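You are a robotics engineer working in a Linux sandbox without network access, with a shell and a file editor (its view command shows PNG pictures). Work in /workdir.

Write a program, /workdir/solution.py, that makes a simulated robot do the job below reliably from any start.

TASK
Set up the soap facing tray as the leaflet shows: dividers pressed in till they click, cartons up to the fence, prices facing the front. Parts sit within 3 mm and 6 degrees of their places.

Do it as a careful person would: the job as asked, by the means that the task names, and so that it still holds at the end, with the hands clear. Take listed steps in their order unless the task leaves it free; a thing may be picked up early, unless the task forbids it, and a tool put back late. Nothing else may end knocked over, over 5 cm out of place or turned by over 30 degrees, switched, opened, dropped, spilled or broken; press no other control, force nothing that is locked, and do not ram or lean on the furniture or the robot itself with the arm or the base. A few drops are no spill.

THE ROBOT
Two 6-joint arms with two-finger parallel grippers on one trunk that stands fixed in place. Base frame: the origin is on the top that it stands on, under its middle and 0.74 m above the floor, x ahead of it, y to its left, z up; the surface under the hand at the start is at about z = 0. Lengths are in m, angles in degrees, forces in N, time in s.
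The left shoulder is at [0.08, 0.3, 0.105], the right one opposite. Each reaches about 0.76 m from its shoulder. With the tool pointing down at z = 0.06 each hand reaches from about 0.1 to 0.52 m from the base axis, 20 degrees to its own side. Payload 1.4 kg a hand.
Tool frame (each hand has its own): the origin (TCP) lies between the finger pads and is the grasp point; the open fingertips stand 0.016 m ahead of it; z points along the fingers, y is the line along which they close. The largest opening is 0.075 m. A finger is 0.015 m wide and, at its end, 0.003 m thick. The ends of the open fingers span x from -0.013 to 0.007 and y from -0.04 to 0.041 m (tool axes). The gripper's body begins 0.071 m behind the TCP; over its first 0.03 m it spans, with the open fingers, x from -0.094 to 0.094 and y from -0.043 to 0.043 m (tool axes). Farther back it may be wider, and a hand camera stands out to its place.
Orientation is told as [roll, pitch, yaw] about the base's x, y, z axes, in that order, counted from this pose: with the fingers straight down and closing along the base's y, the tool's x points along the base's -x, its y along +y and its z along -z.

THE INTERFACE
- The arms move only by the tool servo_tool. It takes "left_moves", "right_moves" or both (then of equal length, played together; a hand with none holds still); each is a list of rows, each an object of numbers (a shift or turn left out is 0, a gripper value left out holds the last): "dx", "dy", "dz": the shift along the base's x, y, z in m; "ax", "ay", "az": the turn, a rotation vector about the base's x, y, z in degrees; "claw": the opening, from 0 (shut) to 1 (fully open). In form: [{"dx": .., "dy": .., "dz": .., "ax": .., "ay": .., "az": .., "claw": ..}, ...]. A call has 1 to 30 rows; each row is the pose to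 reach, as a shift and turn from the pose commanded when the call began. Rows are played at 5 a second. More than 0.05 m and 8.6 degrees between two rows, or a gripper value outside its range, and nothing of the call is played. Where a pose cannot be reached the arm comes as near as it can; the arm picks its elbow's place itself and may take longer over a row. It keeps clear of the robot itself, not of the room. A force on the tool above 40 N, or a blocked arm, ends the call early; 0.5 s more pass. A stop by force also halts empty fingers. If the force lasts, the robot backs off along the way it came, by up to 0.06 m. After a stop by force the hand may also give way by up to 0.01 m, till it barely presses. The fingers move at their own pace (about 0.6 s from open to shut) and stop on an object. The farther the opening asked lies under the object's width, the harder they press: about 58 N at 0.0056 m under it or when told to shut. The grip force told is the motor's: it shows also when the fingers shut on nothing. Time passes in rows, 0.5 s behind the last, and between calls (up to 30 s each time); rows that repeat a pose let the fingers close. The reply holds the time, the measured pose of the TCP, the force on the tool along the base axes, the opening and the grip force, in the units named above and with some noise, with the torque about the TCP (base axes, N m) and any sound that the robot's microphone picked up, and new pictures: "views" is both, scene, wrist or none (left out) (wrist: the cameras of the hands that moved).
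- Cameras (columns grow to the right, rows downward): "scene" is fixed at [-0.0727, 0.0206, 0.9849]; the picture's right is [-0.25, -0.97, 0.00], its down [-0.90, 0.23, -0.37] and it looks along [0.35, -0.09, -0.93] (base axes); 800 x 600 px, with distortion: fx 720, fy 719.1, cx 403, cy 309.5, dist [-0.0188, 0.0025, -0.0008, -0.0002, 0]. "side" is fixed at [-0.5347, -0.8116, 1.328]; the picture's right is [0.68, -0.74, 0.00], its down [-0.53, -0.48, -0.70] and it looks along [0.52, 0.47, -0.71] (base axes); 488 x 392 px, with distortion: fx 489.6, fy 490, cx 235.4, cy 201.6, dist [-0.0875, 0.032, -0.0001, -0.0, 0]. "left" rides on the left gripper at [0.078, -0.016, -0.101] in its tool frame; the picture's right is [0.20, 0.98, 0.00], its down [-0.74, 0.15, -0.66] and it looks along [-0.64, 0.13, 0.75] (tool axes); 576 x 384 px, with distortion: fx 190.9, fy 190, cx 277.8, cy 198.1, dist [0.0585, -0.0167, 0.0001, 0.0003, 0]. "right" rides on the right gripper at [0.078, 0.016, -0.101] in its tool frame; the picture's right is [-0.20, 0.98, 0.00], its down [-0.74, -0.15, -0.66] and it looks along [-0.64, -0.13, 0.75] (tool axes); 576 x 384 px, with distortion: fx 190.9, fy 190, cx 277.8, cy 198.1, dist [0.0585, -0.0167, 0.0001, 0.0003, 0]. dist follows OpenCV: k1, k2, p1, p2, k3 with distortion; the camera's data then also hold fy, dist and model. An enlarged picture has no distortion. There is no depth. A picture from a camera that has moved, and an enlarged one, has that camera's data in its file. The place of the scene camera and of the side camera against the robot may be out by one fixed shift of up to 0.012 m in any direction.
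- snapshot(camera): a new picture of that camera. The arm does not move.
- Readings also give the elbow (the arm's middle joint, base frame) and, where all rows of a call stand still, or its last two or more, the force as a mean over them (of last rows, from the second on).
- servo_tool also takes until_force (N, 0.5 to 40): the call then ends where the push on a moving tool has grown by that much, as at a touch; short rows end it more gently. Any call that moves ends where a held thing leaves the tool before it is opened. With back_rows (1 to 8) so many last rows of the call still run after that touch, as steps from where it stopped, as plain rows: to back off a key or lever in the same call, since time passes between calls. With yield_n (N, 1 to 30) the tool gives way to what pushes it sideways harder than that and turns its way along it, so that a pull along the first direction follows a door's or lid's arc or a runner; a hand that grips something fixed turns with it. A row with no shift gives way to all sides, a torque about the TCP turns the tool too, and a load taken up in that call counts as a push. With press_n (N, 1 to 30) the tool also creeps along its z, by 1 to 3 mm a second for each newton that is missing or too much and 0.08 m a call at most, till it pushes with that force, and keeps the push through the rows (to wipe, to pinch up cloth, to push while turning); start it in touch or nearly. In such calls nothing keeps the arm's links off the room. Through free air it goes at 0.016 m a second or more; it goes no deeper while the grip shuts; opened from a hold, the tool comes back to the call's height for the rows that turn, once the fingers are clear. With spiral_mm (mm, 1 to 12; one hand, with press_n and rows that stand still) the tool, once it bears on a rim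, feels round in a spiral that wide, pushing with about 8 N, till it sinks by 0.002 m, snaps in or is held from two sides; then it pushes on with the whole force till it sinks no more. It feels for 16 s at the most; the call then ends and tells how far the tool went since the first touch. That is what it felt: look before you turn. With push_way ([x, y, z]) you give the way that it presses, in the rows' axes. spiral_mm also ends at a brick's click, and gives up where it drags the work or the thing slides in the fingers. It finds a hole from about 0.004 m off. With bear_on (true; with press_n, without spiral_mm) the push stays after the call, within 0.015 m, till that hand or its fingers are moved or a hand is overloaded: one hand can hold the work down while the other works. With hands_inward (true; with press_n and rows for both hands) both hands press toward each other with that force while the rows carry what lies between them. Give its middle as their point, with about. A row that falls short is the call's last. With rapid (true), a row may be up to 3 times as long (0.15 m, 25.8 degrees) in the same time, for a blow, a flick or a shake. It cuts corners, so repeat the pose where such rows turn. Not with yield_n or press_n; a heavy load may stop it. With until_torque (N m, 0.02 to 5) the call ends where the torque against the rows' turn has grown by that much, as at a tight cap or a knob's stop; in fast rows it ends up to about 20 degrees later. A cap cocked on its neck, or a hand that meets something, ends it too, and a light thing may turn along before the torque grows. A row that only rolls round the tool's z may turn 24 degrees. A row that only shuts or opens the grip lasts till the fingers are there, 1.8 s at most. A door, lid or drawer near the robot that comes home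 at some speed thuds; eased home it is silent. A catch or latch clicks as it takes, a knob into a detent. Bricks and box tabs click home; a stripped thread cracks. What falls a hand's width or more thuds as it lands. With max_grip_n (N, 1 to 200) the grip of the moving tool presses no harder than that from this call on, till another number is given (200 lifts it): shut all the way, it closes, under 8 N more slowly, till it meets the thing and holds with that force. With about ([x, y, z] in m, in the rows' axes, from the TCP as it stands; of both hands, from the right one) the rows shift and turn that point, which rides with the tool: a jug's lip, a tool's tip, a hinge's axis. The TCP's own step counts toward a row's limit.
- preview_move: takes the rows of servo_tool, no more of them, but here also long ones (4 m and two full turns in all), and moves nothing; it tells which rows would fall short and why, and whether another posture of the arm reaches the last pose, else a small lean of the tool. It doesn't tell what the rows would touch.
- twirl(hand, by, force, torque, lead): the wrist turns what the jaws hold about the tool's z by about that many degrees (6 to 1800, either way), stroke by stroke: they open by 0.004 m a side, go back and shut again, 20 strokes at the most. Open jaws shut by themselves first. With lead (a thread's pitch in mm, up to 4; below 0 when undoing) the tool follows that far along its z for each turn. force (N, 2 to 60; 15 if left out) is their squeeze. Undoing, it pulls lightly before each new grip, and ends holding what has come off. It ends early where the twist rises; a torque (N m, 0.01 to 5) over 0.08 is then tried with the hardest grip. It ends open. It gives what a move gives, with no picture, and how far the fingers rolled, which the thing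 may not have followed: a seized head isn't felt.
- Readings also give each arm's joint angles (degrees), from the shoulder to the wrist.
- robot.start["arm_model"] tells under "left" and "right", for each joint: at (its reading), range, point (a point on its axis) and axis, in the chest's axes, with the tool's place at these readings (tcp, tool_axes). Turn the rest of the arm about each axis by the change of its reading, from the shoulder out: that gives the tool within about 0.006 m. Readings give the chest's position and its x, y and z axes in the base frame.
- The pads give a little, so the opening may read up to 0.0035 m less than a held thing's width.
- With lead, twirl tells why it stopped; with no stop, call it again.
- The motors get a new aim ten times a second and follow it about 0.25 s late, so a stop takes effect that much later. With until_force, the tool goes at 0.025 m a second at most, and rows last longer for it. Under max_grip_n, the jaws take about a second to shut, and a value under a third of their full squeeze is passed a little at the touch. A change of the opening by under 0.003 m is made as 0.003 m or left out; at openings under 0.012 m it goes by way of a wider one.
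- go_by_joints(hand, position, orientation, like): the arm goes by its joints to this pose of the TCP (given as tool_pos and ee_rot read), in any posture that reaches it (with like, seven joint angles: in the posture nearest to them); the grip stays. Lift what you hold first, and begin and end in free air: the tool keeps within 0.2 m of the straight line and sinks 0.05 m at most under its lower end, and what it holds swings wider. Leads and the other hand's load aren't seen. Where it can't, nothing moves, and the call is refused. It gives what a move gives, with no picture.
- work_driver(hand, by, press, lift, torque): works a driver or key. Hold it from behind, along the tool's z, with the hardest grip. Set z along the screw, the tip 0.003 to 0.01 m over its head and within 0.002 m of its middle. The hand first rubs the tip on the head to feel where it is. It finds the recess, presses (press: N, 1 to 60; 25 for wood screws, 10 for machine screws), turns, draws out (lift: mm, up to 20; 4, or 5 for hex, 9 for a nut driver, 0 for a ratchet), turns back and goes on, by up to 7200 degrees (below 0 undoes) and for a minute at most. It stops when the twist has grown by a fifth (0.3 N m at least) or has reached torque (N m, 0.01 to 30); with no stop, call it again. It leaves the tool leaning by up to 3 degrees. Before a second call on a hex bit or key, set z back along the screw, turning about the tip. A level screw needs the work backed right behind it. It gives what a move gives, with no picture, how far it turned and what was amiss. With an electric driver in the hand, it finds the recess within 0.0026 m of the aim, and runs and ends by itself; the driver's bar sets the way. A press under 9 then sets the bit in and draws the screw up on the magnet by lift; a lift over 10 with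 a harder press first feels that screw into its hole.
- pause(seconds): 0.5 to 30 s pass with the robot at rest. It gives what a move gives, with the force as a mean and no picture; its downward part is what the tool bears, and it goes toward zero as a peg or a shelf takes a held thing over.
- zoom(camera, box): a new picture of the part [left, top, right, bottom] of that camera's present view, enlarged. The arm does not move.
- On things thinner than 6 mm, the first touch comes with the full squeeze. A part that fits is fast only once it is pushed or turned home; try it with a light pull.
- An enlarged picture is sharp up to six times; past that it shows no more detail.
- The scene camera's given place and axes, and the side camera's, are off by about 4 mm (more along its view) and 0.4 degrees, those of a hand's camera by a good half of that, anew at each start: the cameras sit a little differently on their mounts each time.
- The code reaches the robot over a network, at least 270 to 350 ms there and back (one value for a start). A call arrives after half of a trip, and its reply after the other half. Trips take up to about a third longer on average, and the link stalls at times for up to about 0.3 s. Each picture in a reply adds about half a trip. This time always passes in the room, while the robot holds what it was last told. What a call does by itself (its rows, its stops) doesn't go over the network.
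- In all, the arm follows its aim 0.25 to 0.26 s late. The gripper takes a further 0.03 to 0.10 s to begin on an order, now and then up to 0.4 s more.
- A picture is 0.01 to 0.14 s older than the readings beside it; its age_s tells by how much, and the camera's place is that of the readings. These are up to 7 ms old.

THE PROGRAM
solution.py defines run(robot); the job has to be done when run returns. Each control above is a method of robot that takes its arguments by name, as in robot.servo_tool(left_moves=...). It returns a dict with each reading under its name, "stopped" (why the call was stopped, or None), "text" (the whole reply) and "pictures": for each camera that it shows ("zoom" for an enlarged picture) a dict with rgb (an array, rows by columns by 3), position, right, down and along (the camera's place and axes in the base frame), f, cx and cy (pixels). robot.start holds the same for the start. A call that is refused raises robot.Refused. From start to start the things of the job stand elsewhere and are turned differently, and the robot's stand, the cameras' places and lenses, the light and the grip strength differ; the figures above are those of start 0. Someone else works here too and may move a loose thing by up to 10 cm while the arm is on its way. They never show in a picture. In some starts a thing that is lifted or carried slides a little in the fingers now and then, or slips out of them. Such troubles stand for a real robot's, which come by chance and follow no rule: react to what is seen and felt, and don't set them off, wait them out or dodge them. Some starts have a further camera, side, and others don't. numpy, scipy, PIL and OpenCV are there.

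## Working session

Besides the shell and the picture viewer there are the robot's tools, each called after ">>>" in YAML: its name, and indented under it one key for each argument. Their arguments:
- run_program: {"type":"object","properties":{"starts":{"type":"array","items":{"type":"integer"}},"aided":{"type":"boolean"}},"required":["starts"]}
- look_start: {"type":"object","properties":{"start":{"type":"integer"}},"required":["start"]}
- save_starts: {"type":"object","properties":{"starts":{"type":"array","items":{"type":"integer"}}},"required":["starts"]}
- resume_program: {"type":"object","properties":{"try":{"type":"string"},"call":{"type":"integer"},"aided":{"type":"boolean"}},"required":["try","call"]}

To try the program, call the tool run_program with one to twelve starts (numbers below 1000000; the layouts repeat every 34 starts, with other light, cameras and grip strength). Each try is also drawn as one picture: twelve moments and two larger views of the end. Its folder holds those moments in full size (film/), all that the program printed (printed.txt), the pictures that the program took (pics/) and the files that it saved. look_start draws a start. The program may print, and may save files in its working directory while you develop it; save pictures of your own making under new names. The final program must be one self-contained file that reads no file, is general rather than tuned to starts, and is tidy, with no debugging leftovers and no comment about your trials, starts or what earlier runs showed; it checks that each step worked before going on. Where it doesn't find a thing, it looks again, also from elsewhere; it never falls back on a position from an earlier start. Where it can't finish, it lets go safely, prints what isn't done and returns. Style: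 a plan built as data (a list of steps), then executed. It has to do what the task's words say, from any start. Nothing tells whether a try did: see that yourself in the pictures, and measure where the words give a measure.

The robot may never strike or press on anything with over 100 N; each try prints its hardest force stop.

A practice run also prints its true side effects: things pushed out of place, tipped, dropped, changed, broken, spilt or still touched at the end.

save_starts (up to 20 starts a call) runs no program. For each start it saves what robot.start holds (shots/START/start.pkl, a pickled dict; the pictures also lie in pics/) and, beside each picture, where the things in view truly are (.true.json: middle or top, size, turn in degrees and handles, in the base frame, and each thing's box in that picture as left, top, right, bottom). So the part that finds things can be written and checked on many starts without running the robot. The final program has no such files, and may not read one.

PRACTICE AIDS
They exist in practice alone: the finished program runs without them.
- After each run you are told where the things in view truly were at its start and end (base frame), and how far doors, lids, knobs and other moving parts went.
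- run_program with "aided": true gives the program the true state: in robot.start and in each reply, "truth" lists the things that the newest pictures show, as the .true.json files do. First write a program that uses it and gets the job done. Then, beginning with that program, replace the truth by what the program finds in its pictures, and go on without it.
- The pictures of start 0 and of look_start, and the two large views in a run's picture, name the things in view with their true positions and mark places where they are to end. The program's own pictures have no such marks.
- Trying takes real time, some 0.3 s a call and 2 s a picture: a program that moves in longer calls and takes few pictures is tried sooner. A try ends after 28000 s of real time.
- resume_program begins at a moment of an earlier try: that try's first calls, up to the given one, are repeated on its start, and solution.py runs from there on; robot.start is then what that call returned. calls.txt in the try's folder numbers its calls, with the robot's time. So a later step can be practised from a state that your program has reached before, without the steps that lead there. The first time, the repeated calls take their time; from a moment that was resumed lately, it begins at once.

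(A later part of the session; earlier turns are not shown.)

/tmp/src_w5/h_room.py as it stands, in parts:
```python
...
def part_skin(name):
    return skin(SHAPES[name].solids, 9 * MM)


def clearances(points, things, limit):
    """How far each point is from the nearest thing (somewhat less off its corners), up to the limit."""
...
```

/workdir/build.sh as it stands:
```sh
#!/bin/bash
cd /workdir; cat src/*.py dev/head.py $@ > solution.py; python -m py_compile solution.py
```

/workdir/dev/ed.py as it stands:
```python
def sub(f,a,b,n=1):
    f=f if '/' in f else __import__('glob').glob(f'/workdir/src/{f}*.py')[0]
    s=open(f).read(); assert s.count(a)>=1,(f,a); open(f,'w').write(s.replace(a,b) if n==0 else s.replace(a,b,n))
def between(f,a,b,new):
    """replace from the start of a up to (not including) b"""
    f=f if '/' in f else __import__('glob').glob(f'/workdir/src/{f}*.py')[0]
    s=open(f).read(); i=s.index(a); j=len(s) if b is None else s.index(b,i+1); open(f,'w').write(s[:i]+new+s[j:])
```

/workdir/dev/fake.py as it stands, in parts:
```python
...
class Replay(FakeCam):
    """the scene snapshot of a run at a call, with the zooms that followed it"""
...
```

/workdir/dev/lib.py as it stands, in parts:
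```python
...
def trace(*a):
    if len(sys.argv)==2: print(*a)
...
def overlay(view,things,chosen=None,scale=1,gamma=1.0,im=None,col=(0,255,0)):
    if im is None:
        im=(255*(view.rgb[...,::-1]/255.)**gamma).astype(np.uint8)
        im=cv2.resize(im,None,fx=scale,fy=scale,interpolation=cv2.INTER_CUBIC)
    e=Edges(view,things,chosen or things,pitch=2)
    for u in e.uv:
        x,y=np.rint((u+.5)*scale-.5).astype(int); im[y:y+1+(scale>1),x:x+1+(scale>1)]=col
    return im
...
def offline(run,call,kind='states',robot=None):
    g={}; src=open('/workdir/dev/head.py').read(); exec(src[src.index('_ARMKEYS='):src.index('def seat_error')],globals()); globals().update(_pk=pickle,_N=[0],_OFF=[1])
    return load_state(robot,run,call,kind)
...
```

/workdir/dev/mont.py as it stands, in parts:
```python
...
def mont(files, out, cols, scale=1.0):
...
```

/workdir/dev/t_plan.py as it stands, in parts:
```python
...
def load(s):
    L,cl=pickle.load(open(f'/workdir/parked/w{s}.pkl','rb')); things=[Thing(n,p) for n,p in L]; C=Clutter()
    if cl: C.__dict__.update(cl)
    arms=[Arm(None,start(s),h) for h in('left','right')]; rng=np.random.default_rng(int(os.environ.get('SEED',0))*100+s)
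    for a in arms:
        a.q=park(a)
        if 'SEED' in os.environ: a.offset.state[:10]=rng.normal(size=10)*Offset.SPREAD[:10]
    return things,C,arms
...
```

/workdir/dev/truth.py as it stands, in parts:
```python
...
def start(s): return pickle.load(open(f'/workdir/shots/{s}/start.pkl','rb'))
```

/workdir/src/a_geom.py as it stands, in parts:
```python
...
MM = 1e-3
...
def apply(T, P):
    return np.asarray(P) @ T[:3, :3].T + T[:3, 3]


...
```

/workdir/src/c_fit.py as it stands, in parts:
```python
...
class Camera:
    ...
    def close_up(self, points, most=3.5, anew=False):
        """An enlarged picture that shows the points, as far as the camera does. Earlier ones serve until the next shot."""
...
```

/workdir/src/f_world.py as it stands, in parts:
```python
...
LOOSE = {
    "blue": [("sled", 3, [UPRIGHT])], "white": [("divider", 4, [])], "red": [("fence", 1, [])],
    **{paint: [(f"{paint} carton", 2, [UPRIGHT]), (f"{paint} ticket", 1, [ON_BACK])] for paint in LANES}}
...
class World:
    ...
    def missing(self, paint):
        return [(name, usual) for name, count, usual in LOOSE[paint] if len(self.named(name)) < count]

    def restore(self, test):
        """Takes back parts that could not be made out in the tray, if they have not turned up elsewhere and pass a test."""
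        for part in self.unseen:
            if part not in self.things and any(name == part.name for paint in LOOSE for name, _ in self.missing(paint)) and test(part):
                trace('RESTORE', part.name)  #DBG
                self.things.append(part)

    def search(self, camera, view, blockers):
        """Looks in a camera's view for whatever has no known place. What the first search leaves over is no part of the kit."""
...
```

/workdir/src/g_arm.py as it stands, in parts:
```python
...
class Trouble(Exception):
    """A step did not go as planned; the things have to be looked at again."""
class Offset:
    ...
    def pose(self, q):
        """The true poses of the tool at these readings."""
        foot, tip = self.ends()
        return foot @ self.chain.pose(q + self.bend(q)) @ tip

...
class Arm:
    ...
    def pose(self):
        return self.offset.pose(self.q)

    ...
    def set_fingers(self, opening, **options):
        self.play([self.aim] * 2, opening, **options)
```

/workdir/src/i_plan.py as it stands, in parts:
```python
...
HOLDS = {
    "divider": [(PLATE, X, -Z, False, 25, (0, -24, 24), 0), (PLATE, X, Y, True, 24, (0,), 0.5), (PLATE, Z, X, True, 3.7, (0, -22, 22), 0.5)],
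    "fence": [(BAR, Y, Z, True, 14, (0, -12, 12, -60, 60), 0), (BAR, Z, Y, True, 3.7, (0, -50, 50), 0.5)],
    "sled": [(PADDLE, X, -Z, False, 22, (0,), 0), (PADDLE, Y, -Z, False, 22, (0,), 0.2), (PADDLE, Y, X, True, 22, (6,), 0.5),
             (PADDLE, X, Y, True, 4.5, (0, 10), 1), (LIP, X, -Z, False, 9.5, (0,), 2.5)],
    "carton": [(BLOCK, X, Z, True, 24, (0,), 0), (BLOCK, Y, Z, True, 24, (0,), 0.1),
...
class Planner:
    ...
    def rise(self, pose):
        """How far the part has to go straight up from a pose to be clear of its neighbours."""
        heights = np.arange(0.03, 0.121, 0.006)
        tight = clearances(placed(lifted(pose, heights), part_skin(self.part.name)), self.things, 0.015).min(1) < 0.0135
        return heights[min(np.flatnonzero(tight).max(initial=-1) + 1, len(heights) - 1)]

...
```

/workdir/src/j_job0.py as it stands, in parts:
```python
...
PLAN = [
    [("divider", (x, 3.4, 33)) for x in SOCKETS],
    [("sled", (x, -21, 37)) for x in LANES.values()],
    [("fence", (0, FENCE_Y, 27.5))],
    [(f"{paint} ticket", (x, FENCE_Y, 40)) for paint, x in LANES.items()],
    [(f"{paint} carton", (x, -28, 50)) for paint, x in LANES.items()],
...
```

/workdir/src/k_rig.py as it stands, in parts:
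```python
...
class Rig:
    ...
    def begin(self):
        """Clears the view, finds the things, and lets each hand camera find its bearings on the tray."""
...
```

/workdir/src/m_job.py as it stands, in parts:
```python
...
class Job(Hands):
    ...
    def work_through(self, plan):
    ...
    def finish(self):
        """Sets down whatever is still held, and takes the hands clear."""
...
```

View /workdir/v/a.png

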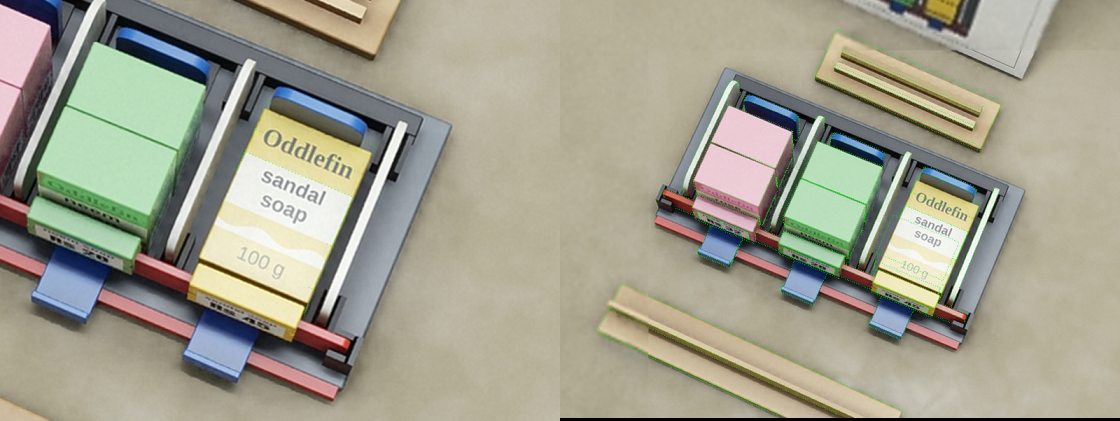

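```bash
cd /workdir; export OMP_NUM_THREADS=1; python - <<'E'
import sys; sys.path.insert(0,'dev')
from ed import *
between('f_',"    def restore(","    def search(",'''    def restore(self, test):
        """Takes back parts that could not be made out in the tray, if they have not turned up elsewhere and pass a test."""
        for part in self.unseen:
            wanted = part not in self.things and any(name == part.name for paint in LOOSE for name, _ in self.missing(paint))
            room = clearances(apply(part.pose, part_skin(part.name)), [t for t in self.things if t.astray], 0.01).min()
            if wanted and room > -4 * MM and test(part):
                trace('RESTORE', part.name)  #DBG
                self.things.append(part)

''')
E
./build.sh; grep -B7 -A1 'left the tool' runs/016_start7/texts.txt | sed -E 's/(left|right)_(ee_rot|contact_force|torque|joint angles|elbow): \[[^]]*\] \| //g' | cut -c1-330;  grep -B3 -A0 'left the tool' runs/015_start8/texts.txt | sed -E 's/(left|right)_(ee_rot|contact_force|torque|joint angles|elbow): \[[^]]*\] \| //g' | cut -c1-380; grep -c SLID runs/01[4-6]*/trace.txt
```

```text
913 servo_tool {'right_moves': 19} time_s: 1706.1 | left_tool_pos: [-0.0057, 0.5454, 0.2492] | left_gripper_width: 0.0603 | left_grip_force: 0.2 | right_tool_pos: [0.2902, -0.5316, 0.2713] | right_gripper_width: 0.0496 | right_grip_force: 21.6 | right joints allow a turn about the tool's z of: [110.0, -140.0] | chest position: [
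914 servo_tool {'right_moves': 14} time_s: 1709.8 | left_tool_pos: [-0.0057, 0.5454, 0.2491] | left_gripper_width: 0.0603 | left_grip_force: 0.1 | right_tool_pos: [-0.005, -0.5366, 0.2463] | right_gripper_width: 0.0496 | right_grip_force: 21.8 | right joints allow a turn about the tool's z of: [130.0, -120.0] | chest position: [
915 snapshot {'camera': 'scene'} taken
916 zoom {'camera': 'scene', 'box': [323, 170, 552, 341]} 3.49 times; it has an f, cx and cy of its own
917 zoom {'camera': 'scene', 'box': [9, 11, 238, 182]} 3.46 times; it has an f, cx and cy of its own
918 zoom {'camera': 'scene', 'box': [119, 32, 348, 203]} 3.47 times; it has an f, cx and cy of its own
919 zoom {'camera': 'scene', 'box': [0, 120, 229, 291]} 3.46 times; it has an f, cx and cy of its own
920 servo_tool {'right_moves': 16} time_s: 1720.5 | left_tool_pos: [-0.0055, 0.5454, 0.2492] | left_gripper_width: 0.0603 | left_grip_force: 0.1 | right_tool_pos: [0.2922, -0.4776, 0.176] | right_gripper_width: 0.0118 | right_grip_force: 0.0 | right joints allow a turn about the tool's z of: [130.0, -120.0] | chest position: [-0
921 servo_tool {'right_moves': 1} time_s: 1721.6 | left_tool_pos: [-0.0056, 0.5454, 0.2492] | left_gripper_width: 0.0603 | left_grip_force: 0.1 | right_tool_pos: [0.292, -0.4781, 0.176] | right_gripper_width: 0.0 | right_grip_force: 40.6 | right joints allow a turn about the tool's z of: [130.0, -120.0] | chest position: [-0.0, 
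759 servo_tool {'right_moves': 7} time_s: 1407.0 | left_tool_pos: [-0.0053, 0.538, 0.2528] | left_gripper_width: 0.0566 | left_grip_force: 0.0 | right_tool_pos: [0.5095, -0.2332, 0.063] | right_gripper_width: 0.0684 | right_grip_force: 0.2 | right joints allow a turn about the tool's z of: [110.0, -120.0] | chest position: [-0.0001, 0.0001, 0.1051] | chest axes: [[1.0, 0.0, 0.0
760 servo_tool {'right_moves': 2, 'max_grip_n': 22} time_s: 1409.6 | left_tool_pos: [-0.0052, 0.538, 0.2527] | left_mean force: [0.2, 1.42, 1.08] | left_gripper_width: 0.0566 | left_grip_force: 0.1 | right_tool_pos: [0.5092, -0.2333, 0.0604] | right_mean force: [-0.04, -0.36, 1.45] | right_gripper_width: 0.0498 | right_grip_force: 22.1 | right joints allow a turn about the tool
761 servo_tool {'right_moves': 7} time_s: 1411.9 | left_tool_pos: [-0.0053, 0.538, 0.2525] | left_gripper_width: 0.0566 | left_grip_force: 0.0 | right_tool_pos: [0.5082, -0.2365, 0.0868] | right_gripper_width: 0.0498 | right_grip_force: 22.2 | right joints allow a turn about the tool's z of: [110.0, -120.0] | chest position: [-0.0001, 0.0001, 0.1051] | chest axes: [[1.0, 0.0, 0
762 servo_tool {'right_moves': 6} time_s: 1413.9 | left_tool_pos: [-0.0053, 0.538, 0.2525] | left_gripper_width: 0.0566 | left_grip_force: 0.0 | right_tool_pos: [0.5087, -0.2381, 0.1612] | right_gripper_width: 0.0338 | right_grip_force: 0.1 | right joints allow a turn about the tool's z of: [110.0, -120.0] | chest position: [-0.0001, 0.0001, 0.1051] | chest axes: [[1.0, 0.0, 0.
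runs/014_start0/trace.txt:1
runs/014_start8/trace.txt:3
runs/015_start0/trace.txt:2
runs/015_start8/trace.txt:2
runs/016_start7/trace.txt:4
runs/016_start8/trace.txt:9
```

```bash
cd /workdir; cat > dev/e6.py <<'E'
class Clumsy(Job):
    todo={}
    def fumble(self,arm,when):
        if arm.load and self.todo.get(arm.load.kind)==when:
            del self.todo[arm.load.kind]; trace('FUMBLE',arm.load.name,when,np.round(arm.pose[:3,3],3))
            arm.set_fingers(min(arm.opening+.02,.075)); arm.set_fingers(0.0); raise Trouble('fumbled')
    def come_over(self,arm,T,opening=None):
        if arm.load: self.rise(arm)
        self.fumble(arm,0); super().come_over(arm,T,opening); self.fumble(arm,1)
def run(robot):
    J=Clumsy(robot); rng=np.random.default_rng(int(abs(robot.start['left_tool_pos'][0])*1e4)); J.TRIES=7
    J.todo={k:int(rng.random()<.35) for k in HOLDS}
    J.begin()
    for stage in PLAN[:5]:
        try: J.work_through([[stage[rng.integers(len(stage))]]])
        except Trouble as t:
            trace('GAVE UP',t); J.steps.pop(); J.finish()
            if stage[0][0]=='fence': PLAN[3][:]=PLAN[4]
    J.finish()
E
./build.sh dev/e6.py
```

```text
(no output)
```

>>> run_program:
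  starts: [1,3]
  aided: true

```text
start 1: the program ran to its end; ended at 1050 s after 542 calls; force stops 0; side effects: none; picture: runs/017_start1/film.png
truly, at the start (base frame, m): facing tray base middle [0.389, -0.033, 0.016], turned -86.0 degrees; pull sled middle [0.462, 0.317, 0.027], turned -79.0 degrees; pull sled middle [0.471, 0.244, 0.027], turned 85.0 degrees; pull sled middle [0.454, 0.175, 0.027], turned -84.0 degrees; front fence middle [0.505, -0.01, 0.023], turned -90.0 degrees; pink price ticket middle [0.18, 0.151, 0.005], turned -171.0 degrees; pink soap carton middle [0.178, -0.087, 0.036], turned -82.0 degrees; pink soap carton middle [0.525, -0.24, 0.036], turned -116.0 degrees; green price ticket middle [0.186, -0.242, 0.005], turned -159.0 degrees; green soap carton middle [0.404, -0.328, 0.036], turned -65.0 degrees; green soap carton middle [0.27, -0.173, 0.036], turned -82.0 degrees; yellow price ticket middle [0.188, 0.094, 0.005], turned 87.0 degrees; yellow soap carton middle [0.398, -0.246, 0.036], turned -106.0 degrees; yellow soap carton middle [0.526, -0.329, 0.036], turned -65.0 degrees; lane divider middle [0.238, 0.33, 0.033], turned -90.0 degrees; lane divider middle [0.239, 0.29, 0.033], turned -90.0 degrees
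truly, at the end (base frame, m): facing tray base middle [0.389, -0.033, 0.016], turned -86.0 degrees; pull sled middle [0.461, 0.317, 0.027], turned -79.0 degrees; pull sled middle [0.406, -0.442, 0.027], turned 151.0 degrees; pull sled middle [0.454, 0.175, 0.027], turned -84.0 degrees; front fence middle [0.338, -0.016, 0.034], turned -85.0 degrees; pink price ticket middle [0.18, 0.151, 0.005], turned -171.0 degrees; pink soap carton middle [0.178, -0.087, 0.036], turned -82.0 degrees; pink soap carton middle [0.525, -0.24, 0.036], turned -116.0 degrees; green price ticket middle [0.186, -0.242, 0.005], turned -159.0 degrees; green soap carton middle [0.361, -0.035, 0.05], turned 93.0 degrees; green soap carton middle [0.269, -0.181, 0.036], turned -82.0 degrees; yellow price ticket middle [0.345, -0.106, 0.037], turned -85.0 degrees; yellow soap carton middle [0.398, -0.246, 0.036], turned -106.0 degrees; yellow soap carton middle [0.526, -0.329, 0.036], turned -65.0 degrees; lane divider middle [0.238, 0.33, 0.033], turned -90.0 degrees; lane divider middle [0.239, 0.29, 0.033], turned -90.0 degrees
At the divider: fumbled.
The divider has slipped out of the left hand.
At the sled: fumbled.
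The sled has slipped out of the left hand.
At the sled: the sled does not go between its guides.
At the sled: the sled does not go between its guides.
At the sled: the sled does not go between its guides.
At the sled: the sled does not go between its guides.
At the sled: the sled does not go between its guides.
At the fence: fumbled.
The fence has slipped out of the right hand.
At the fence: the fence sticks in its guides.
At the yellow ticket: fumbled.
The yellow ticket has slipped out of the right hand.
At the green carton: fumbled.
The green carton has slipped out of the right hand.

start 3: the program ran to its end; ended at 535 s after 277 calls; force stops 0; side effects: none; picture: runs/017_start3/film.png
truly, at the start (base frame, m): facing tray base middle [0.393, -0.018, 0.016], turned -94.0 degrees; pull sled middle [0.543, 0.37, 0.027], turned 88.0 degrees; pull sled middle [0.395, 0.267, 0.027], turned -67.0 degrees; pull sled middle [0.455, 0.177, 0.027], turned -79.0 degrees; front fence middle [0.505, -0.01, 0.023], turned -90.0 degrees; pink price ticket middle [0.289, 0.045, 0.008], turned 90.0 degrees; pink soap carton middle [0.224, -0.198, 0.036], turned -80.0 degrees; pink soap carton middle [0.533, -0.218, 0.036], turned -58.0 degrees; green price ticket middle [0.199, 0.084, 0.005], turned -67.0 degrees; green soap carton middle [0.374, -0.318, 0.036], turned -67.0 degrees; green soap carton middle [0.398, -0.202, 0.036], turned -166.0 degrees; yellow price ticket middle [0.202, -0.063, 0.005], turned -107.0 degrees; yellow soap carton middle [0.277, -0.272, 0.036], turned -26.0 degrees; yellow soap carton middle [0.436, -0.277, 0.036], turned -97.0 degrees; lane divider middle [0.209, 0.277, 0.033], turned -70.0 degrees; lane divider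 middle [0.223, 0.239, 0.033], turned -70.0 degrees
truly, at the end (base frame, m): facing tray base middle [0.393, -0.018, 0.016], turned -94.0 degrees; pull sled middle [0.543, 0.37, 0.027], turned 88.0 degrees; pull sled middle [0.378, 0.053, 0.039], turned -93.0 degrees; pull sled middle [0.455, 0.177, 0.027], turned -79.0 degrees; front fence middle [0.477, 0.004, 0.008], turned -92.0 degrees; pink price ticket middle [0.289, 0.045, 0.008], turned 90.0 degrees; pink soap carton middle [0.224, -0.198, 0.036], turned -80.0 degrees; pink soap carton middle [0.533, -0.218, 0.036], turned -58.0 degrees; green price ticket middle [0.199, 0.084, 0.005], turned -67.0 degrees; green soap carton middle [0.374, -0.318, 0.036], turned -67.0 degrees; green soap carton middle [0.398, -0.202, 0.036], turned -166.0 degrees; yellow price ticket middle [0.202, -0.063, 0.005], turned -107.0 degrees; yellow soap carton middle [0.277, -0.272, 0.036], turned -26.0 degrees; yellow soap carton middle [0.36, -0.085, 0.05], turned 87.0 degrees; lane divider middle [0.21, 0.273, 0.033], turned -69.0 degrees; lane divider middle [0.224, 0.236, 0.033], turned -69.0 degrees
At the divider: fumbled.
The divider has slipped out of the left hand.
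At the sled: fumbled.
The sled has slipped out of the left hand.
At the fence: fumbled.
The fence has slipped out of the right hand.
At the fence: no hand can bring the fence to its place.
At the fence: no hand can bring the fence to its place.
At the fence: no hand can bring the fence to its place.
At the fence: no hand can bring the fence to its place.
At the fence: no hand can bring the fence to its place.
At the fence: no hand can bring the fence to its place.
At the yellow carton: fumbled.
The yellow carton has slipped out of the right hand.
```

```bash
cd /workdir; for s in 1 3; do echo "#### $s"; grep -E '=====|TROUBLE|FUMBLE|astray|route|made out|RESULT|GAVE|SLID|FORGET|RESTORE' runs/017_start$s/trace.txt | cut -c1-230; done
```

```text
#### 1
[33] ===== ('divider', (-35, 3.4, 33)) 1 60
[33] route 0.4 divider [0.233 0.206 0.033] [('left', [[-1.0, -0.0, -0.0], [0.0, 0.17, -0.98], [0.0, -0.0, 0.01]])] last 
[35] made out False [ -0.    0.6  -0.  -11.6  -0.   -5.1]
[43] FUMBLE divider 1 [ 0.384 -0.003  0.146]
[45] TROUBLE fumbled
[50] astray white (397, 378) 0.55 [2046, 2045, 2031, 2024] [(0.96, 'divider', [380.0, 23.0, 25.0], [0.9, -0.0, -0.4]), (0.94, 'divider', [380.0, 23.0, 23.0], [-0.9, 0.0, -0.3]), (0.82, 'divider', [380.0, 24.0, 40.0], [-0.9, 0.0, 0
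[50] ===== ('divider', (-35, 3.4, 33)) 2 85
[50] route 2.8 divider [0.233 0.246 0.033] [('left', [[-1.0, -0.0, -0.0], [0.0, 0.5, -0.87], [0.0, 0.02, 0.01]])] last 
[52] made out False [-0.3  0.3 -0.  -1.7 -0.1 -2.4]
[78] RESULT divider True [0. 0. 0. 0. 0. 0.]
[85] ===== ('sled', (-70, -21, 37)) 1 136
[85] route 0.7 sled [0.457 0.314 0.027] [('left', [[-1.0, -0.0, -0.0], [0.0, 0.34, -0.94], [0.0, 0.05, 0.02]])] last 
[87] made out False [ 0.9 -0.5 -0.1  2.3 -0.3  0.8]
[95] FUMBLE sled 0 [0.509 0.326 0.154]
[97] TROUBLE fumbled
[102] astray blue (472, 509) 0.42 [2083, 2069, 2034, 2033] [(1.01, 'sled', [456.0, 314.0, 28.0], [-0.0, 0.0, 1.0]), (0.99, 'sled', [455.0, 313.0, 30.0], [-0.0, 0.0, 1.0]), (0.98, 'sled', [456.0, 315.0, 26.0], [-0.0, 0.0, 1.0])]
[102] ===== ('sled', (-70, -21, 37)) 2 161
[102] route 0.9 sled [0.466 0.241 0.027] [('left', [[0.0, 1.0, 0.0], [0.34, 0.0, -0.94], [-0.0, 0.05, 0.02]])] last 
[104] made out False [-1.2  0.5 -0.1 -0.5  0.7 -8. ]
[130] TROUBLE the sled does not go between its guides
[135] ===== ('sled', (-70, -21, 37)) 3 221
[135] route 1.4 sled [0.303 0.377 0.23 ] [('left', [[-0.01, 1.0, 0.01], [0.35, 0.01, -0.94], [-0.0, 0.05, 0.02]])] last 
[153] TROUBLE the sled does not go between its guides
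[158] ===== ('sled', (-70, -21, 37)) 4 259
[158] route 2.6 sled [0.304 0.381 0.23 ] [('left', [[-0.01, 1.0, 0.01], [0.35, 0.01, -0.94], [-0.0, 0.05, 0.02]])] last 
[187] TROUBLE the sled does not go between its guides
[192] ===== ('sled', (-70, -21, 37)) 5 317
[192] route 2.8 sled [0.306 0.378 0.232] [('left', [[-0.01, 1.0, 0.01], [0.35, 0.01, -0.94], [-0.0, 0.05, 0.02]])] [ 0.13  -0.03   0.027] 
[208] ===== ('sled', (-70, -21, 37)) 6 341
[208] route 1.2 sled [ 0.132 -0.031  0.027] [('right', [[-0.0, -1.0, -0.0], [-0.5, 0.0, -0.87], [0.0, 0.05, 0.02]])] last 
[211] made out False [ 0.  -0.5 -0.  -2.7  0.8  7. ]
[235] TROUBLE the sled does not go between its guides
[240] ===== ('sled', (-70, -21, 37)) 7 387
[240] route 1.7 sled [ 0.298 -0.392  0.236] [('right', [[0.0, -1.0, -0.01], [-0.49, 0.01, -0.87], [0.0, 0.05, 0.02]])] last 
[258] TROUBLE the sled does not go between its guides
[263] ===== ('sled', (-70, -21, 37)) 8 427
[263] GAVE UP the sled cannot be brought to its place
[279] ===== ('fence', (0, -49.4, 27.5)) 1 446
[279] route 1.2 fence [ 0.499 -0.013  0.023] [('right', [[0.0, 1.0, 0.0], [-0.34, 0.0, -0.94], [0.06, 0.0, 0.02]])] last 
[282] made out False [-0.5  0.8 -0.  -0.  -0.9  1.8]
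[291] FUMBLE fence 0 [ 0.498 -0.077  0.13 ]
[293] TROUBLE fumbled
[301] astray red (356, 410) 0.48 [5117, 4728, 4602, 3761] [(0.8, 'fence', [496.0, -28.0, 20.0], [0.0, 1.0, -0.0]), (0.66, 'fence', [496.0, -28.0, 19.0], [-0.0, 1.0, 0.2]), (0.05, 'fence', [431.0, 9.0, 315.0], [0.4, 0.9, 0.0])]
[301] ===== ('fence', (0, -49.4, 27.5)) 2 473
[301] route 3.4 fence [ 0.496 -0.028  0.02 ] [('left', [[0.0, 0.0, 1.0], [-0.5, -0.87, 0.0], [0.01, 0.01, 0.0]]), ('right', [[-0.0, -1.0, -0.0], [0.17, 0.0, 0.98], [-0.06, 0.0, -0.02]])] last 
[305] made out True [  1.4  -3.8   0.7  31.3 -16.9  -1.5]
[343] TROUBLE the fence sticks in its guides
[349] ===== ('fence', (0, -49.4, 27.5)) 3 545
[349] route 1.3 fence [ 0.315 -0.469  0.27 ] [('right', [[0.0, -1.0, 0.0], [0.17, 0.0, 0.98], [-0.06, -0.0, -0.01]])] last 
[367] RESULT fence False [0. 0. 0. 0. 0. 0.]
[374] ===== ('yellow ticket', (70, -49.4, 40)) 1 578
[374] route 2.2 yellow ticket [0.183 0.09  0.005] [('left', [[1.0, 0.0, 0.0], [0.0, 1.0, 0.0], [0.0, -0.01, -0.01]]), ('right', [[-0.0, -1.0, -0.0], [-0.17, 0.0, -0.98], [0.0, 0.0, 0.02]])] last 
[376] made out False [ 0.3 -0.2  0.   0.1  0.9 -1.7]
[406] FUMBLE yellow ticket 0 [0.365 0.017 0.139]
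[408] TROUBLE fumbled
[414] astray yellow (388, 430) 0.7 [775, 773, 772, 771] [(1.01, 'ticket', [473.0, 83.0, 4.0], [0.0, -1.0, 0.0]), (1.01, 'ticket', [473.0, 83.0, 9.0], [0.1, 1.0, 0.0]), (0.99, 'ticket', [473.0, 83.0, 4.0], [0.0, -1.0, -0.0])]
[414] ===== ('yellow ticket', (70, -49.4, 40)) 2 639
[414] route 3.0 yellow ticket [0.473 0.083 0.005] [('left', [[1.0, 0.0, 0.0], [0.0, 0.98, -0.17], [0.0, -0.01, -0.0]]), ('right', [[0.0, 1.0, 0.0], [0.0, 0.0, -1.0], [0.0, 0.0, 0.02]])] last 
[418] made out False [-0.1  0.  -0.1 -1.1 -0.4  4.7]
[463] RESULT yellow ticket False [0.2 0.  0.  0.  0.  0. ]
[469] ===== ('green carton', (0, -28, 50)) 1 720
[469] route 0.6 green carton [ 0.264 -0.177  0.036] [('right', [[1.0, 0.0, 0.0], [0.0, -0.34, -0.94], [0.0, 0.0, 0.03]])] last 
[471] made out False [ 0.6  0.5 -0.3 -2.8  1.  -0.4]
[479] FUMBLE green carton 0 [ 0.263 -0.183  0.167]
[481] TROUBLE fumbled
[486] astray green (362, 267) 0.89 [1328, 1327, 1291, 1279] [(0.95, 'carton', [263.0, -185.0, 35.0], [0.0, -0.0, 1.0]), (0.89, 'carton', [263.0, -185.0, 35.0], [-0.0, 0.0, 1.0]), (0.69, 'carton', [264.0, -189.0, 43.0], [-0.2, 0.0,
[486] ===== ('green carton', (0, -28, 50)) 2 743
[486] route 0.9 green carton [ 0.398 -0.331  0.036] [('right', [[-0.0, -1.0, -0.0], [-0.34, 0.0, -0.94], [0.0, 0.0, 0.03]])] last 
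[488] made out False [ 0.6 -0.7 -0.1 -1.3  4.7  1.5]
[516] RESULT green carton False [-0.8  1.   0.   0.  -0.  -7.6]
[520] ===== ('green carton', (0, -28, 50)) 3 783
[520] route 0.7 green carton [ 0.354 -0.043  0.05 ] [('left', [[0.0, 1.0, 0.0], [0.34, 0.0, -0.94], [-0.0, 0.0, 0.03]])] last in place
[523] made out False [  0.5   0.5  -0.2  -1.3   3.1 -11.9]
[538] RESULT green carton False [ 0.3  0.6  0.   0.  -0.  -0.5]
#### 3
[35] ===== ('divider', (-105, 3.4, 33)) 1 63
[35] route 0.4 divider [0.252 0.159 0.033] [('left', [[-1.0, -0.0, -0.0], [0.0, 0.17, -0.98], [0.0, -0.0, 0.01]])] last 
[37] made out False [ -0.6  -0.5   0.  -16.3  -6.   -2.8]
[45] FUMBLE divider 0 [0.25 0.16 0.14]
[47] TROUBLE fumbled
[50] astray white (39, 175) 0.1 [] []
[50] astray white (47, 359) 0.09 [] []
[50] astray white (101, 341) 0.08 [] []
[50] ===== ('divider', (-105, 3.4, 33)) 2 83
[50] route 0.9 divider [0.238 0.197 0.033] [('right', [[-1.0, -0.0, -0.0], [0.0, 0.5, -0.87], [0.0, -0.0, 0.01]])] last 
[53] made out False [ 1.6  1.3  0.1 -5.3 -2.4 -4.2]
[106] RESULT divider True [0. 0. 0. 0. 0. 0.]
[111] astray white (33, 175) 0.12 [] []
[111] astray white (47, 359) 0.09 [] []
[111] astray white (101, 339) 0.08 [] []
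[112] astray white (33, 175) 0.12 [] []
[112] astray white (47, 360) 0.09 [] []
[112] astray white (101, 340) 0.08 [] []
[112] ===== ('sled', (-70, -21, 37)) 1 169
[112] route 0.7 sled [0.398 0.261 0.027] [('left', [[-1.0, -0.0, -0.0], [0.0, 0.34, -0.94], [0.0, 0.05, 0.02]])] last 
[114] made out False [ 0.4 -0.2 -0.1  1.8  0.4 -0.7]
[122] FUMBLE sled 1 [0.427 0.044 0.155]
[124] TROUBLE fumbled
[129] astray blue (338, 236) 0.44 [2089, 2068, 2032, 1895] [(0.89, 'sled', [377.0, 47.0, 37.0], [-0.0, -0.0, 1.0]), (0.75, 'sled', [385.0, 48.0, 18.0], [0.1, 0.6, -0.8]), (0.62, 'sled', [372.0, 46.0, 49.0], [-0.0, -0.2, 1.0])]
[129] astray white (33, 175) 0.12 [] []
[129] astray white (47, 359) 0.09 [] []
[129] astray white (101, 341) 0.08 [] []
[129] ===== ('sled', (-70, -21, 37)) 2 197
[129] route 1.1 sled [0.377 0.047 0.037] [('left', [[0.0, 1.0, 0.0], [0.34, 0.0, -0.94], [-0.0, 0.05, 0.02]])] last 
[133] made out True [ -0.2  -1.6  -2.8   0.8  29.5 -20.2]
[163] RESULT sled False [-0.  -0.4  0.   0.   0.   0. ]
[168] astray white (33, 175) 0.12 [] []
[168] astray white (47, 359) 0.09 [] []
[168] astray white (101, 340) 0.08 [] []
[170] astray white (33, 175) 0.12 [] []
[170] astray white (47, 359) 0.09 [] []
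[170] astray white (101, 341) 0.08 [] []
[170] ===== ('fence', (0, -49.4, 27.5)) 1 249
[170] route 1.0 fence [ 0.506 -0.016  0.022] [('right', [[-0.0, -1.0, -0.0], [-0.5, 0.0, -0.87], [0.01, 0.0, 0.02]])] last 
[173] made out False [ -1.2   0.1  -0.    0.1  -1.  -10.2]
[181] FUMBLE fence 0 [ 0.508 -0.021  0.142]
[183] TROUBLE fumbled
[188] astray white (34, 174) 0.12 [] []
[188] astray white (47, 360) 0.09 [] []
[188] astray white (101, 340) 0.08 [] []
[192] astray red (378, 189) 0.44 [3157, 3101, 3061, 3057] [(0.83, 'fence', [477.0, -3.0, 9.0], [-0.1, 1.0, -0.1]), (0.8, 'fence', [470.0, -0.0, 27.0], [0.0, -0.9, -0.4]), (0.63, 'fence', [462.0, -6.0, 45.0], [0.3, -0.9, -0.4])]
[192] ===== ('fence', (0, -49.4, 27.5)) 2 280
[192] TROUBLE no hand can bring the fence to its place
[194] astray white (33, 175) 0.12 [] []
[194] astray white (47, 361) 0.09 [] []
[194] astray white (101, 340) 0.08 [] []
[194] ===== ('fence', (0, -49.4, 27.5)) 3 284
[194] TROUBLE no hand can bring the fence to its place
[196] astray white (33, 174) 0.12 [] []
[196] astray white (47, 359) 0.09 [] []
[196] astray white (101, 340) 0.08 [] []
[196] ===== ('fence', (0, -49.4, 27.5)) 4 288
[196] TROUBLE no hand can bring the fence to its place
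[198] astray white (34, 174) 0.12 [] []
[198] astray white (47, 359) 0.09 [] []
[198] astray white (101, 341) 0.08 [] []
[198] ===== ('fence', (0, -49.4, 27.5)) 5 292
[198] TROUBLE no hand can bring the fence to its place
[200] astray white (39, 175) 0.09 [] []
[200] astray white (47, 359) 0.09 [] []
[200] astray white (101, 340) 0.08 [] []
[200] ===== ('fence', (0, -49.4, 27.5)) 6 296
[200] TROUBLE no hand can bring the fence to its place
[202] astray white (33, 175) 0.12 [] []
[202] astray white (47, 360) 0.09 [] []
[202] astray white (101, 340) 0.08 [] []
[202] ===== ('fence', (0, -49.4, 27.5)) 7 300
[202] TROUBLE no hand can bring the fence to its place
[204] astray white (33, 175) 0.12 [] []
[204] astray white (47, 360) 0.09 [] []
[204] astray white (101, 341) 0.08 [] []
[204] ===== ('fence', (0, -49.4, 27.5)) 8 304
[204] GAVE UP the fence cannot be brought to its place
[206] astray white (33, 175) 0.12 [] []
[206] astray white (47, 360) 0.09 [] []
[206] astray white (101, 340) 0.08 [] []
[206] ===== ('yellow carton', (70, -28, 50)) 1 308
[206] route 0.4 yellow carton [ 0.435 -0.283  0.036] [('right', [[1.0, 0.0, 0.0], [0.0, -0.17, -0.98], [0.0, 0.0, 0.03]])] last 
[208] made out False [-0.2  0.1 -0.1  0.4  0.9 -3.3]
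[217] FUMBLE yellow carton 1 [ 0.369 -0.095  0.164]
[219] TROUBLE fumbled
[224] astray white (389, 220) 0.21 [424, 421, 332, 319] [(0.41, 'divider', [400.0, -31.0, 59.0], [-0.2, -0.9, -0.4]), (0.24, 'divider', [402.0, -38.0, 57.0], [0.1, -0.9, -0.4]), (0.13, 'divider', [403.0, -34.0, 62.0], [0.0, -1.0, 
[224] astray white (34, 174) 0.12 [] []
[224] astray white (47, 360) 0.09 [] []
[224] astray yellow (385, 224) 0.88 [1858, 1854, 1842, 1833] [(0.7, 'carton', [405.0, -42.0, 40.0], [0.2, -1.0, -0.1]), (0.64, 'carton', [407.0, -43.0, 34.0], [0.2, 1.0, 0.1]), (0.63, 'carton', [406.0, -43.0, 37.0], [-0.2, -1.0, 0
[224] ===== ('yellow carton', (70, -28, 50)) 2 336
[224] route 2.8 yellow carton [ 0.406 -0.043  0.036] [('left', [[1.0, 0.0, 0.0], [0.0, 0.98, -0.17], [0.0, -0.01, 0.0]]), ('right', [[0.0, 1.0, 0.0], [0.17, 0.0, -0.98], [-0.0, 0.0, 0.03]])] last 
[228] made out True [  1.3  -0.1  -2.8 -19.  -36.5   5.5]
[271] RESULT yellow carton False [-0.2 -0.5  0.  -0.   0.  -3.6]
[275] astray white (33, 175) 0.12 [] []
[275] astray white (47, 360) 0.09 [] []
[275] astray white (101, 341) 0.08 [] []
[277] astray white (33, 174) 0.12 [] []
[277] astray white (47, 359) 0.09 [] []
[277] astray white (101, 340) 0.08 [] []
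```

View /workdir/runs/017_start3/film.png

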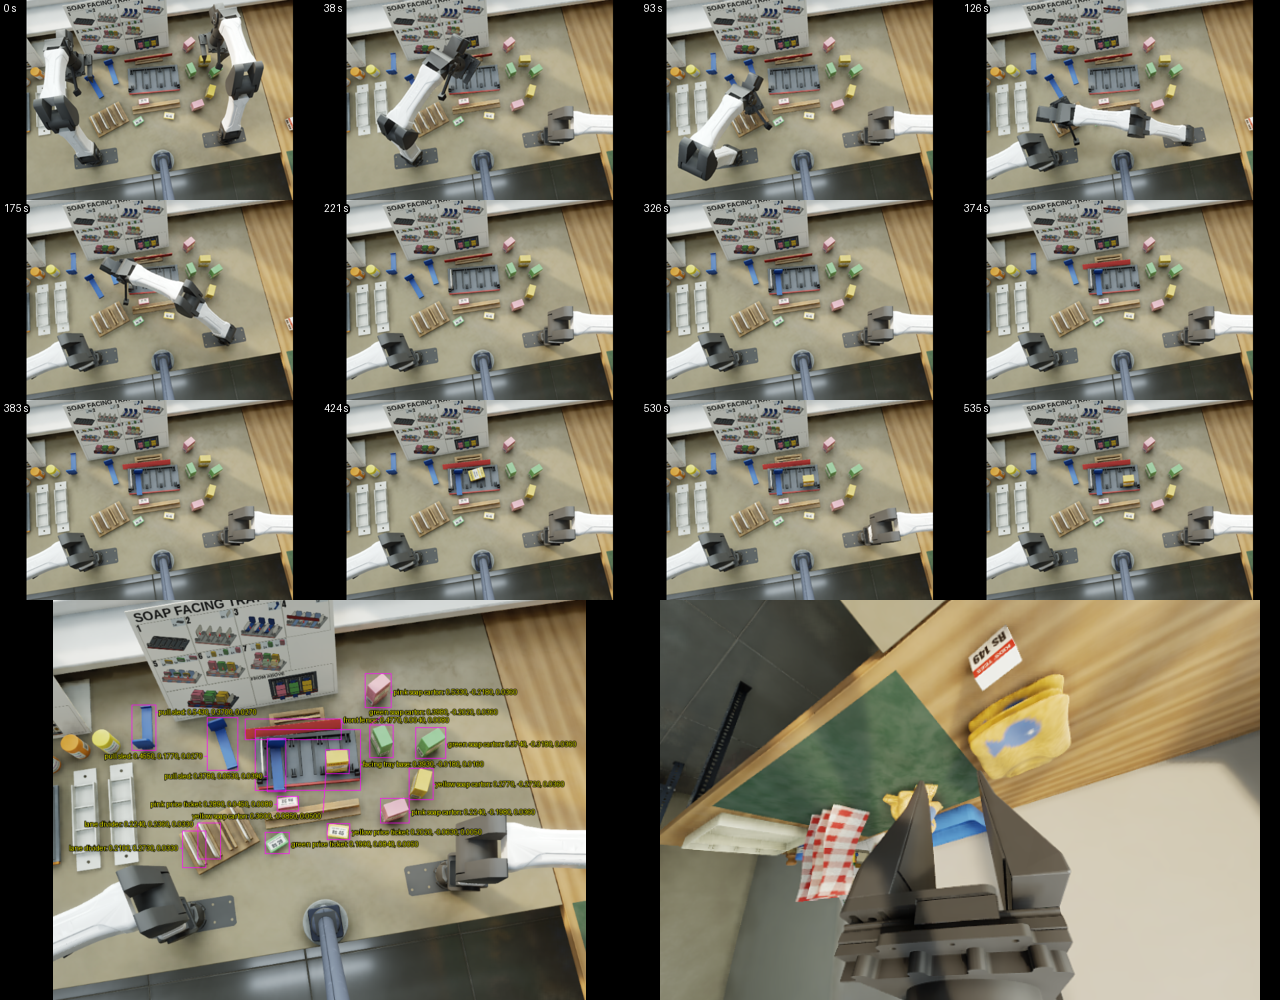

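```bash
cd /workdir/dev; export OMP_NUM_THREADS=1; cat > /tmp/t.py <<'E'
import sys; sys.path.insert(0,'/workdir/dev')
from fake import *
ims=[]
def show(run,call,p,r=.09):
    R=Replay(run,call); J=offline(run,min(int(os.path.basename(f)[:-4]) for f in glob.glob(f'/workdir/runs/{run}/states/[0-9]*.pkl') if int(os.path.basename(f)[:-4])>=call),robot=R)
    v=J.scene.close_up(np.array([p])+[[-r,-r,0],[r,r,0]],6); ims.append(overlay(v,J.world.things,[t for t in J.world.things if t.astray] or [J.tray]))
def snap(run,lo): return min(int(l.split()[0]) for l in open(f'/workdir/runs/{run}/texts.txt') if 'snapshot' in l[:20] and int(l.split()[0])>=lo)
show('017_start3',snap('017_start3',47),(.24,.19,.02)); show('017_start1',snap('017_start1',45),(.38,.02,.02)); show('017_start3',snap('017_start3',183),(.45,0,.02),.11);show('017_start1',snap('017_start1',293),(.49,-.02,.02),.11)
mont(ims,'/workdir/v/a.png',2,.75)
for t in pickle.load(open(sorted(glob.glob('/workdir/runs/017_start3/cases/5*.truth'))[0],'rb')): 
    if 'divider' in t['name']: print(t)
E
python /tmp/t.py a b 2>&1 | cut -c1-250
```

```text
{'name': 'lane divider', 'centre': [0.209, 0.277, 0.033], 'size': [0.004, 0.092, 0.046], 'yaw': -70.0, 'tilt': 0, 'foot_top_z': [0.01, 0.056]}
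{'name': 'lane divider', 'centre': [0.223, 0.239, 0.033], 'size': [0.004, 0.092, 0.046], 'yaw': -70.0, 'tilt': 0, 'foot_top_z': [0.01, 0.056]}
```

View /workdir/v/a.png

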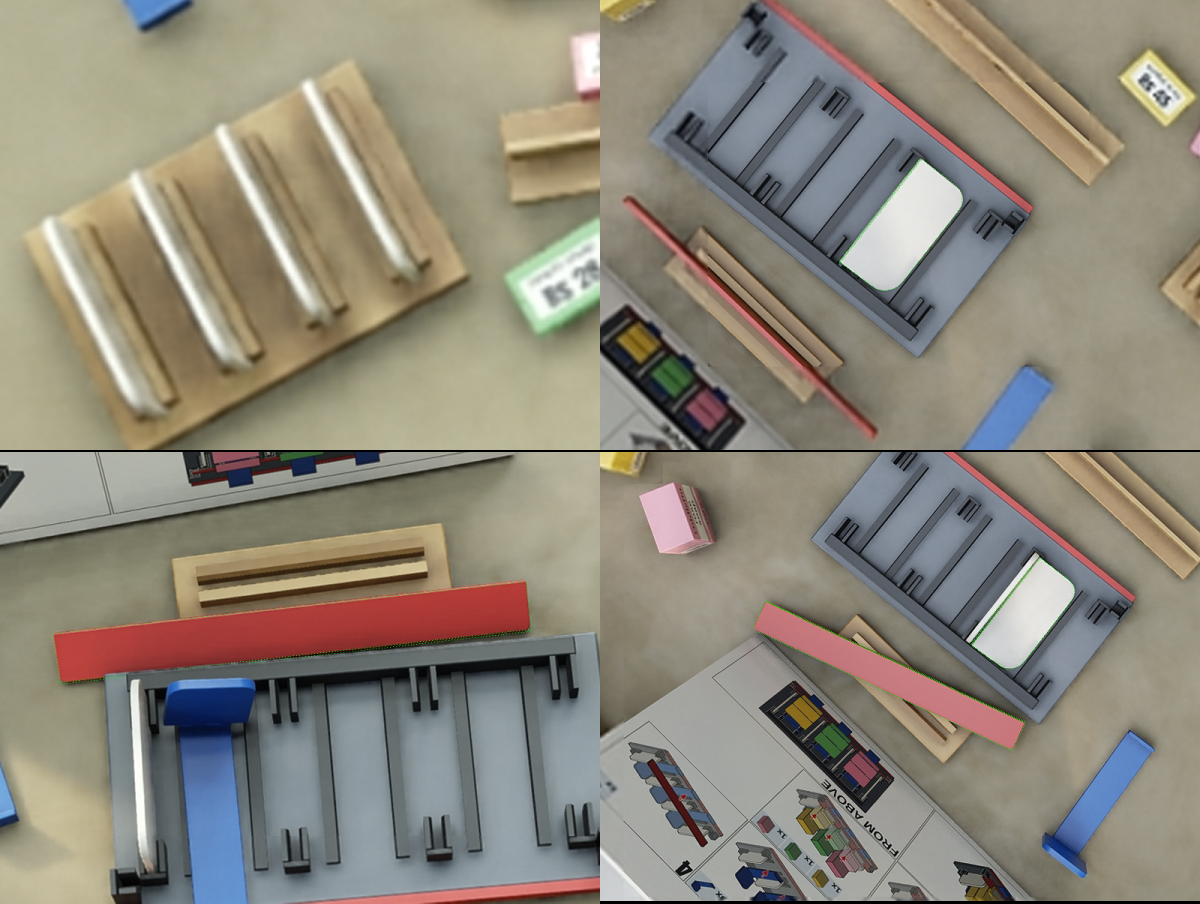

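```bash
cd /workdir; awk -F'[][]' '$2>=129 && $2<=170' runs/017_start3/trace.txt | grep -v -e trim -e 'astray white' | cut -c1-250
```

```text
[129]    flips sled [0.89]
[129]    flips sled [0.75]
[129]    flips sled [0.63]
[129]    flips sled [0.45]
[129]    flips sled [0.49]
[129]    flips sled [0.41]
[129]    flips sled [0.6]
[129]    flips sled [0.54]
[129] astray blue (338, 236) 0.44 [2089, 2068, 2032, 1895] [(0.89, 'sled', [377.0, 47.0, 37.0], [-0.0, -0.0, 1.0]), (0.75, 'sled', [385.0, 48.0, 18.0], [0.1, 0.6, -0.8]), (0.62, 'sled', [372.0, 46.0, 49.0], [-0.0, -0.2, 1.0])]
[129] ===== ('sled', (-70, -21, 37)) 2 197
[129] route 1.1 sled [0.377 0.047 0.037] [('left', [[0.0, 1.0, 0.0], [0.34, 0.0, -0.94], [-0.0, 0.05, 0.02]])] last 
[132]    flips sled [0.82]
[132] look l OK tra:0.74/1135 div:0.53/188 tic:0.33/274 sle:0.75/169 hand [ 3.3  0.7 -1.7 -0.1 -0.2  0.3] part [-0.  -1.1 -2.   0.6  1.4 -0.7]  true [-69.5 -22.4  37. ] tilt 0 est-true [ 1.6 -0.3 -2.3]
[133]    flips sled [0.77]
[133] look l OK tra:0.82/1357 div:0.53/181 sta:0.88/288 tic:0.35/374 sle:0.77/158 hand [ 0.4  0.6 -0.1 -0.   0.   0. ] part [-1.   0.7 -1.7  0.  -0.4  0.6]  true [-69.5 -22.4  37. ] tilt 0 est-true [ 1.7 -0.2 -2.4]
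[133] made out True [ -0.2  -1.6  -2.8   0.8  29.5 -20.2]
[135]    flips sled [0.72]
[135] look l OK tra:0.81/1373 div:0.54/184 sta:0.88/269 tic:0.33/372 sle:0.70/160 hand [ 0.  -0.2 -0.  -0.  -0.  -0.1] part [-0.2 -0.5  0.1  0.7 -0.  -0.3]  true [-69.5 -22.4  37. ] tilt 0 est-true [ 2.4 -0.4 -2.5]
[142] at grasp [-0.5  0.4 -0.9  1.9  0.5 -1.4]
[143] closed 0.004 0.0049999999999999975
[147]    slip? 0.73 0.8 [ 1.3 -0.3 -3.3  0.2  0.3 -0. ]
[147] look l OK fen:0.99/98 sta:0.89/240 rai:0.54/195 car:0.85/105 tra:0.92/855 sle:0.73/342 hand [-1.2 -0.8 -0.1  0.1  0.  -0.3] grip [ 0.2  0.8 -1.5  0.6 -0.4  0.2]  true [-71.6 -20.6 140. ] tilt 6 est-true [ 2.9  0.7 -2.1]
[149] descent (0, 0.011) [ 1.8  0.   1.1 -2.6 -4.2  0.4] [ 4.6 -2.6  1.2]
[150]    slip? 0.64 0.72 [ 0.9 -0.2 -3.3  0.1  0.9  0.1]
[150] look l OK div:0.52/178 fen:1.00/172 sta:0.97/191 tic:0.32/241 tra:0.86/1056 sle:0.64/164 hand [ 0.   0.6 -0.7 -0.   0.1 -0. ] grip [ 0.5  0.4 -1.5  0.6 -0.6  0.1]  true [-73.6 -20.7  52. ] tilt 1 est-true [ 3.4  1.  -3.5]
[160] dropped 0 0.14 [ 0.1 -0.3  1.6 17.3 12.1 -0.5] [0.6 0.1 1.1]
[161] slid [ -0.3  -0.4   2.2 -16.9  17.8  -1.6] [ -0.3  -0.4   2.2 -16.9  17.8  -1.6]
[163] RESULT sled False [-0.  -0.4  0.   0.   0.   0. ]
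[168]    seated tray 0.75 [0. 0. 0.] 
[168]    seated sled 0.69 [ 2.   4.3 21.1]  true [-69.6 -20.4  39. ] tilt 11 est-true [-4.8  0.6 -2. ]
[170]    seated tray 0.81 [-0.  0.  0.] 
[170]    seated sled 0.69 [ 0.   0.  -0.2]  true [-69.6 -20.4  39. ] tilt 11 est-true [-4.9  0.6 -2. ]
[170] ===== ('fence', (0, -49.4, 27.5)) 1 249
[170] route 1.0 fence [ 0.506 -0.016  0.022] [('right', [[-0.0, -1.0, -0.0], [-0.5, 0.0, -0.87], [0.01, 0.0, 0.02]])] last 
```

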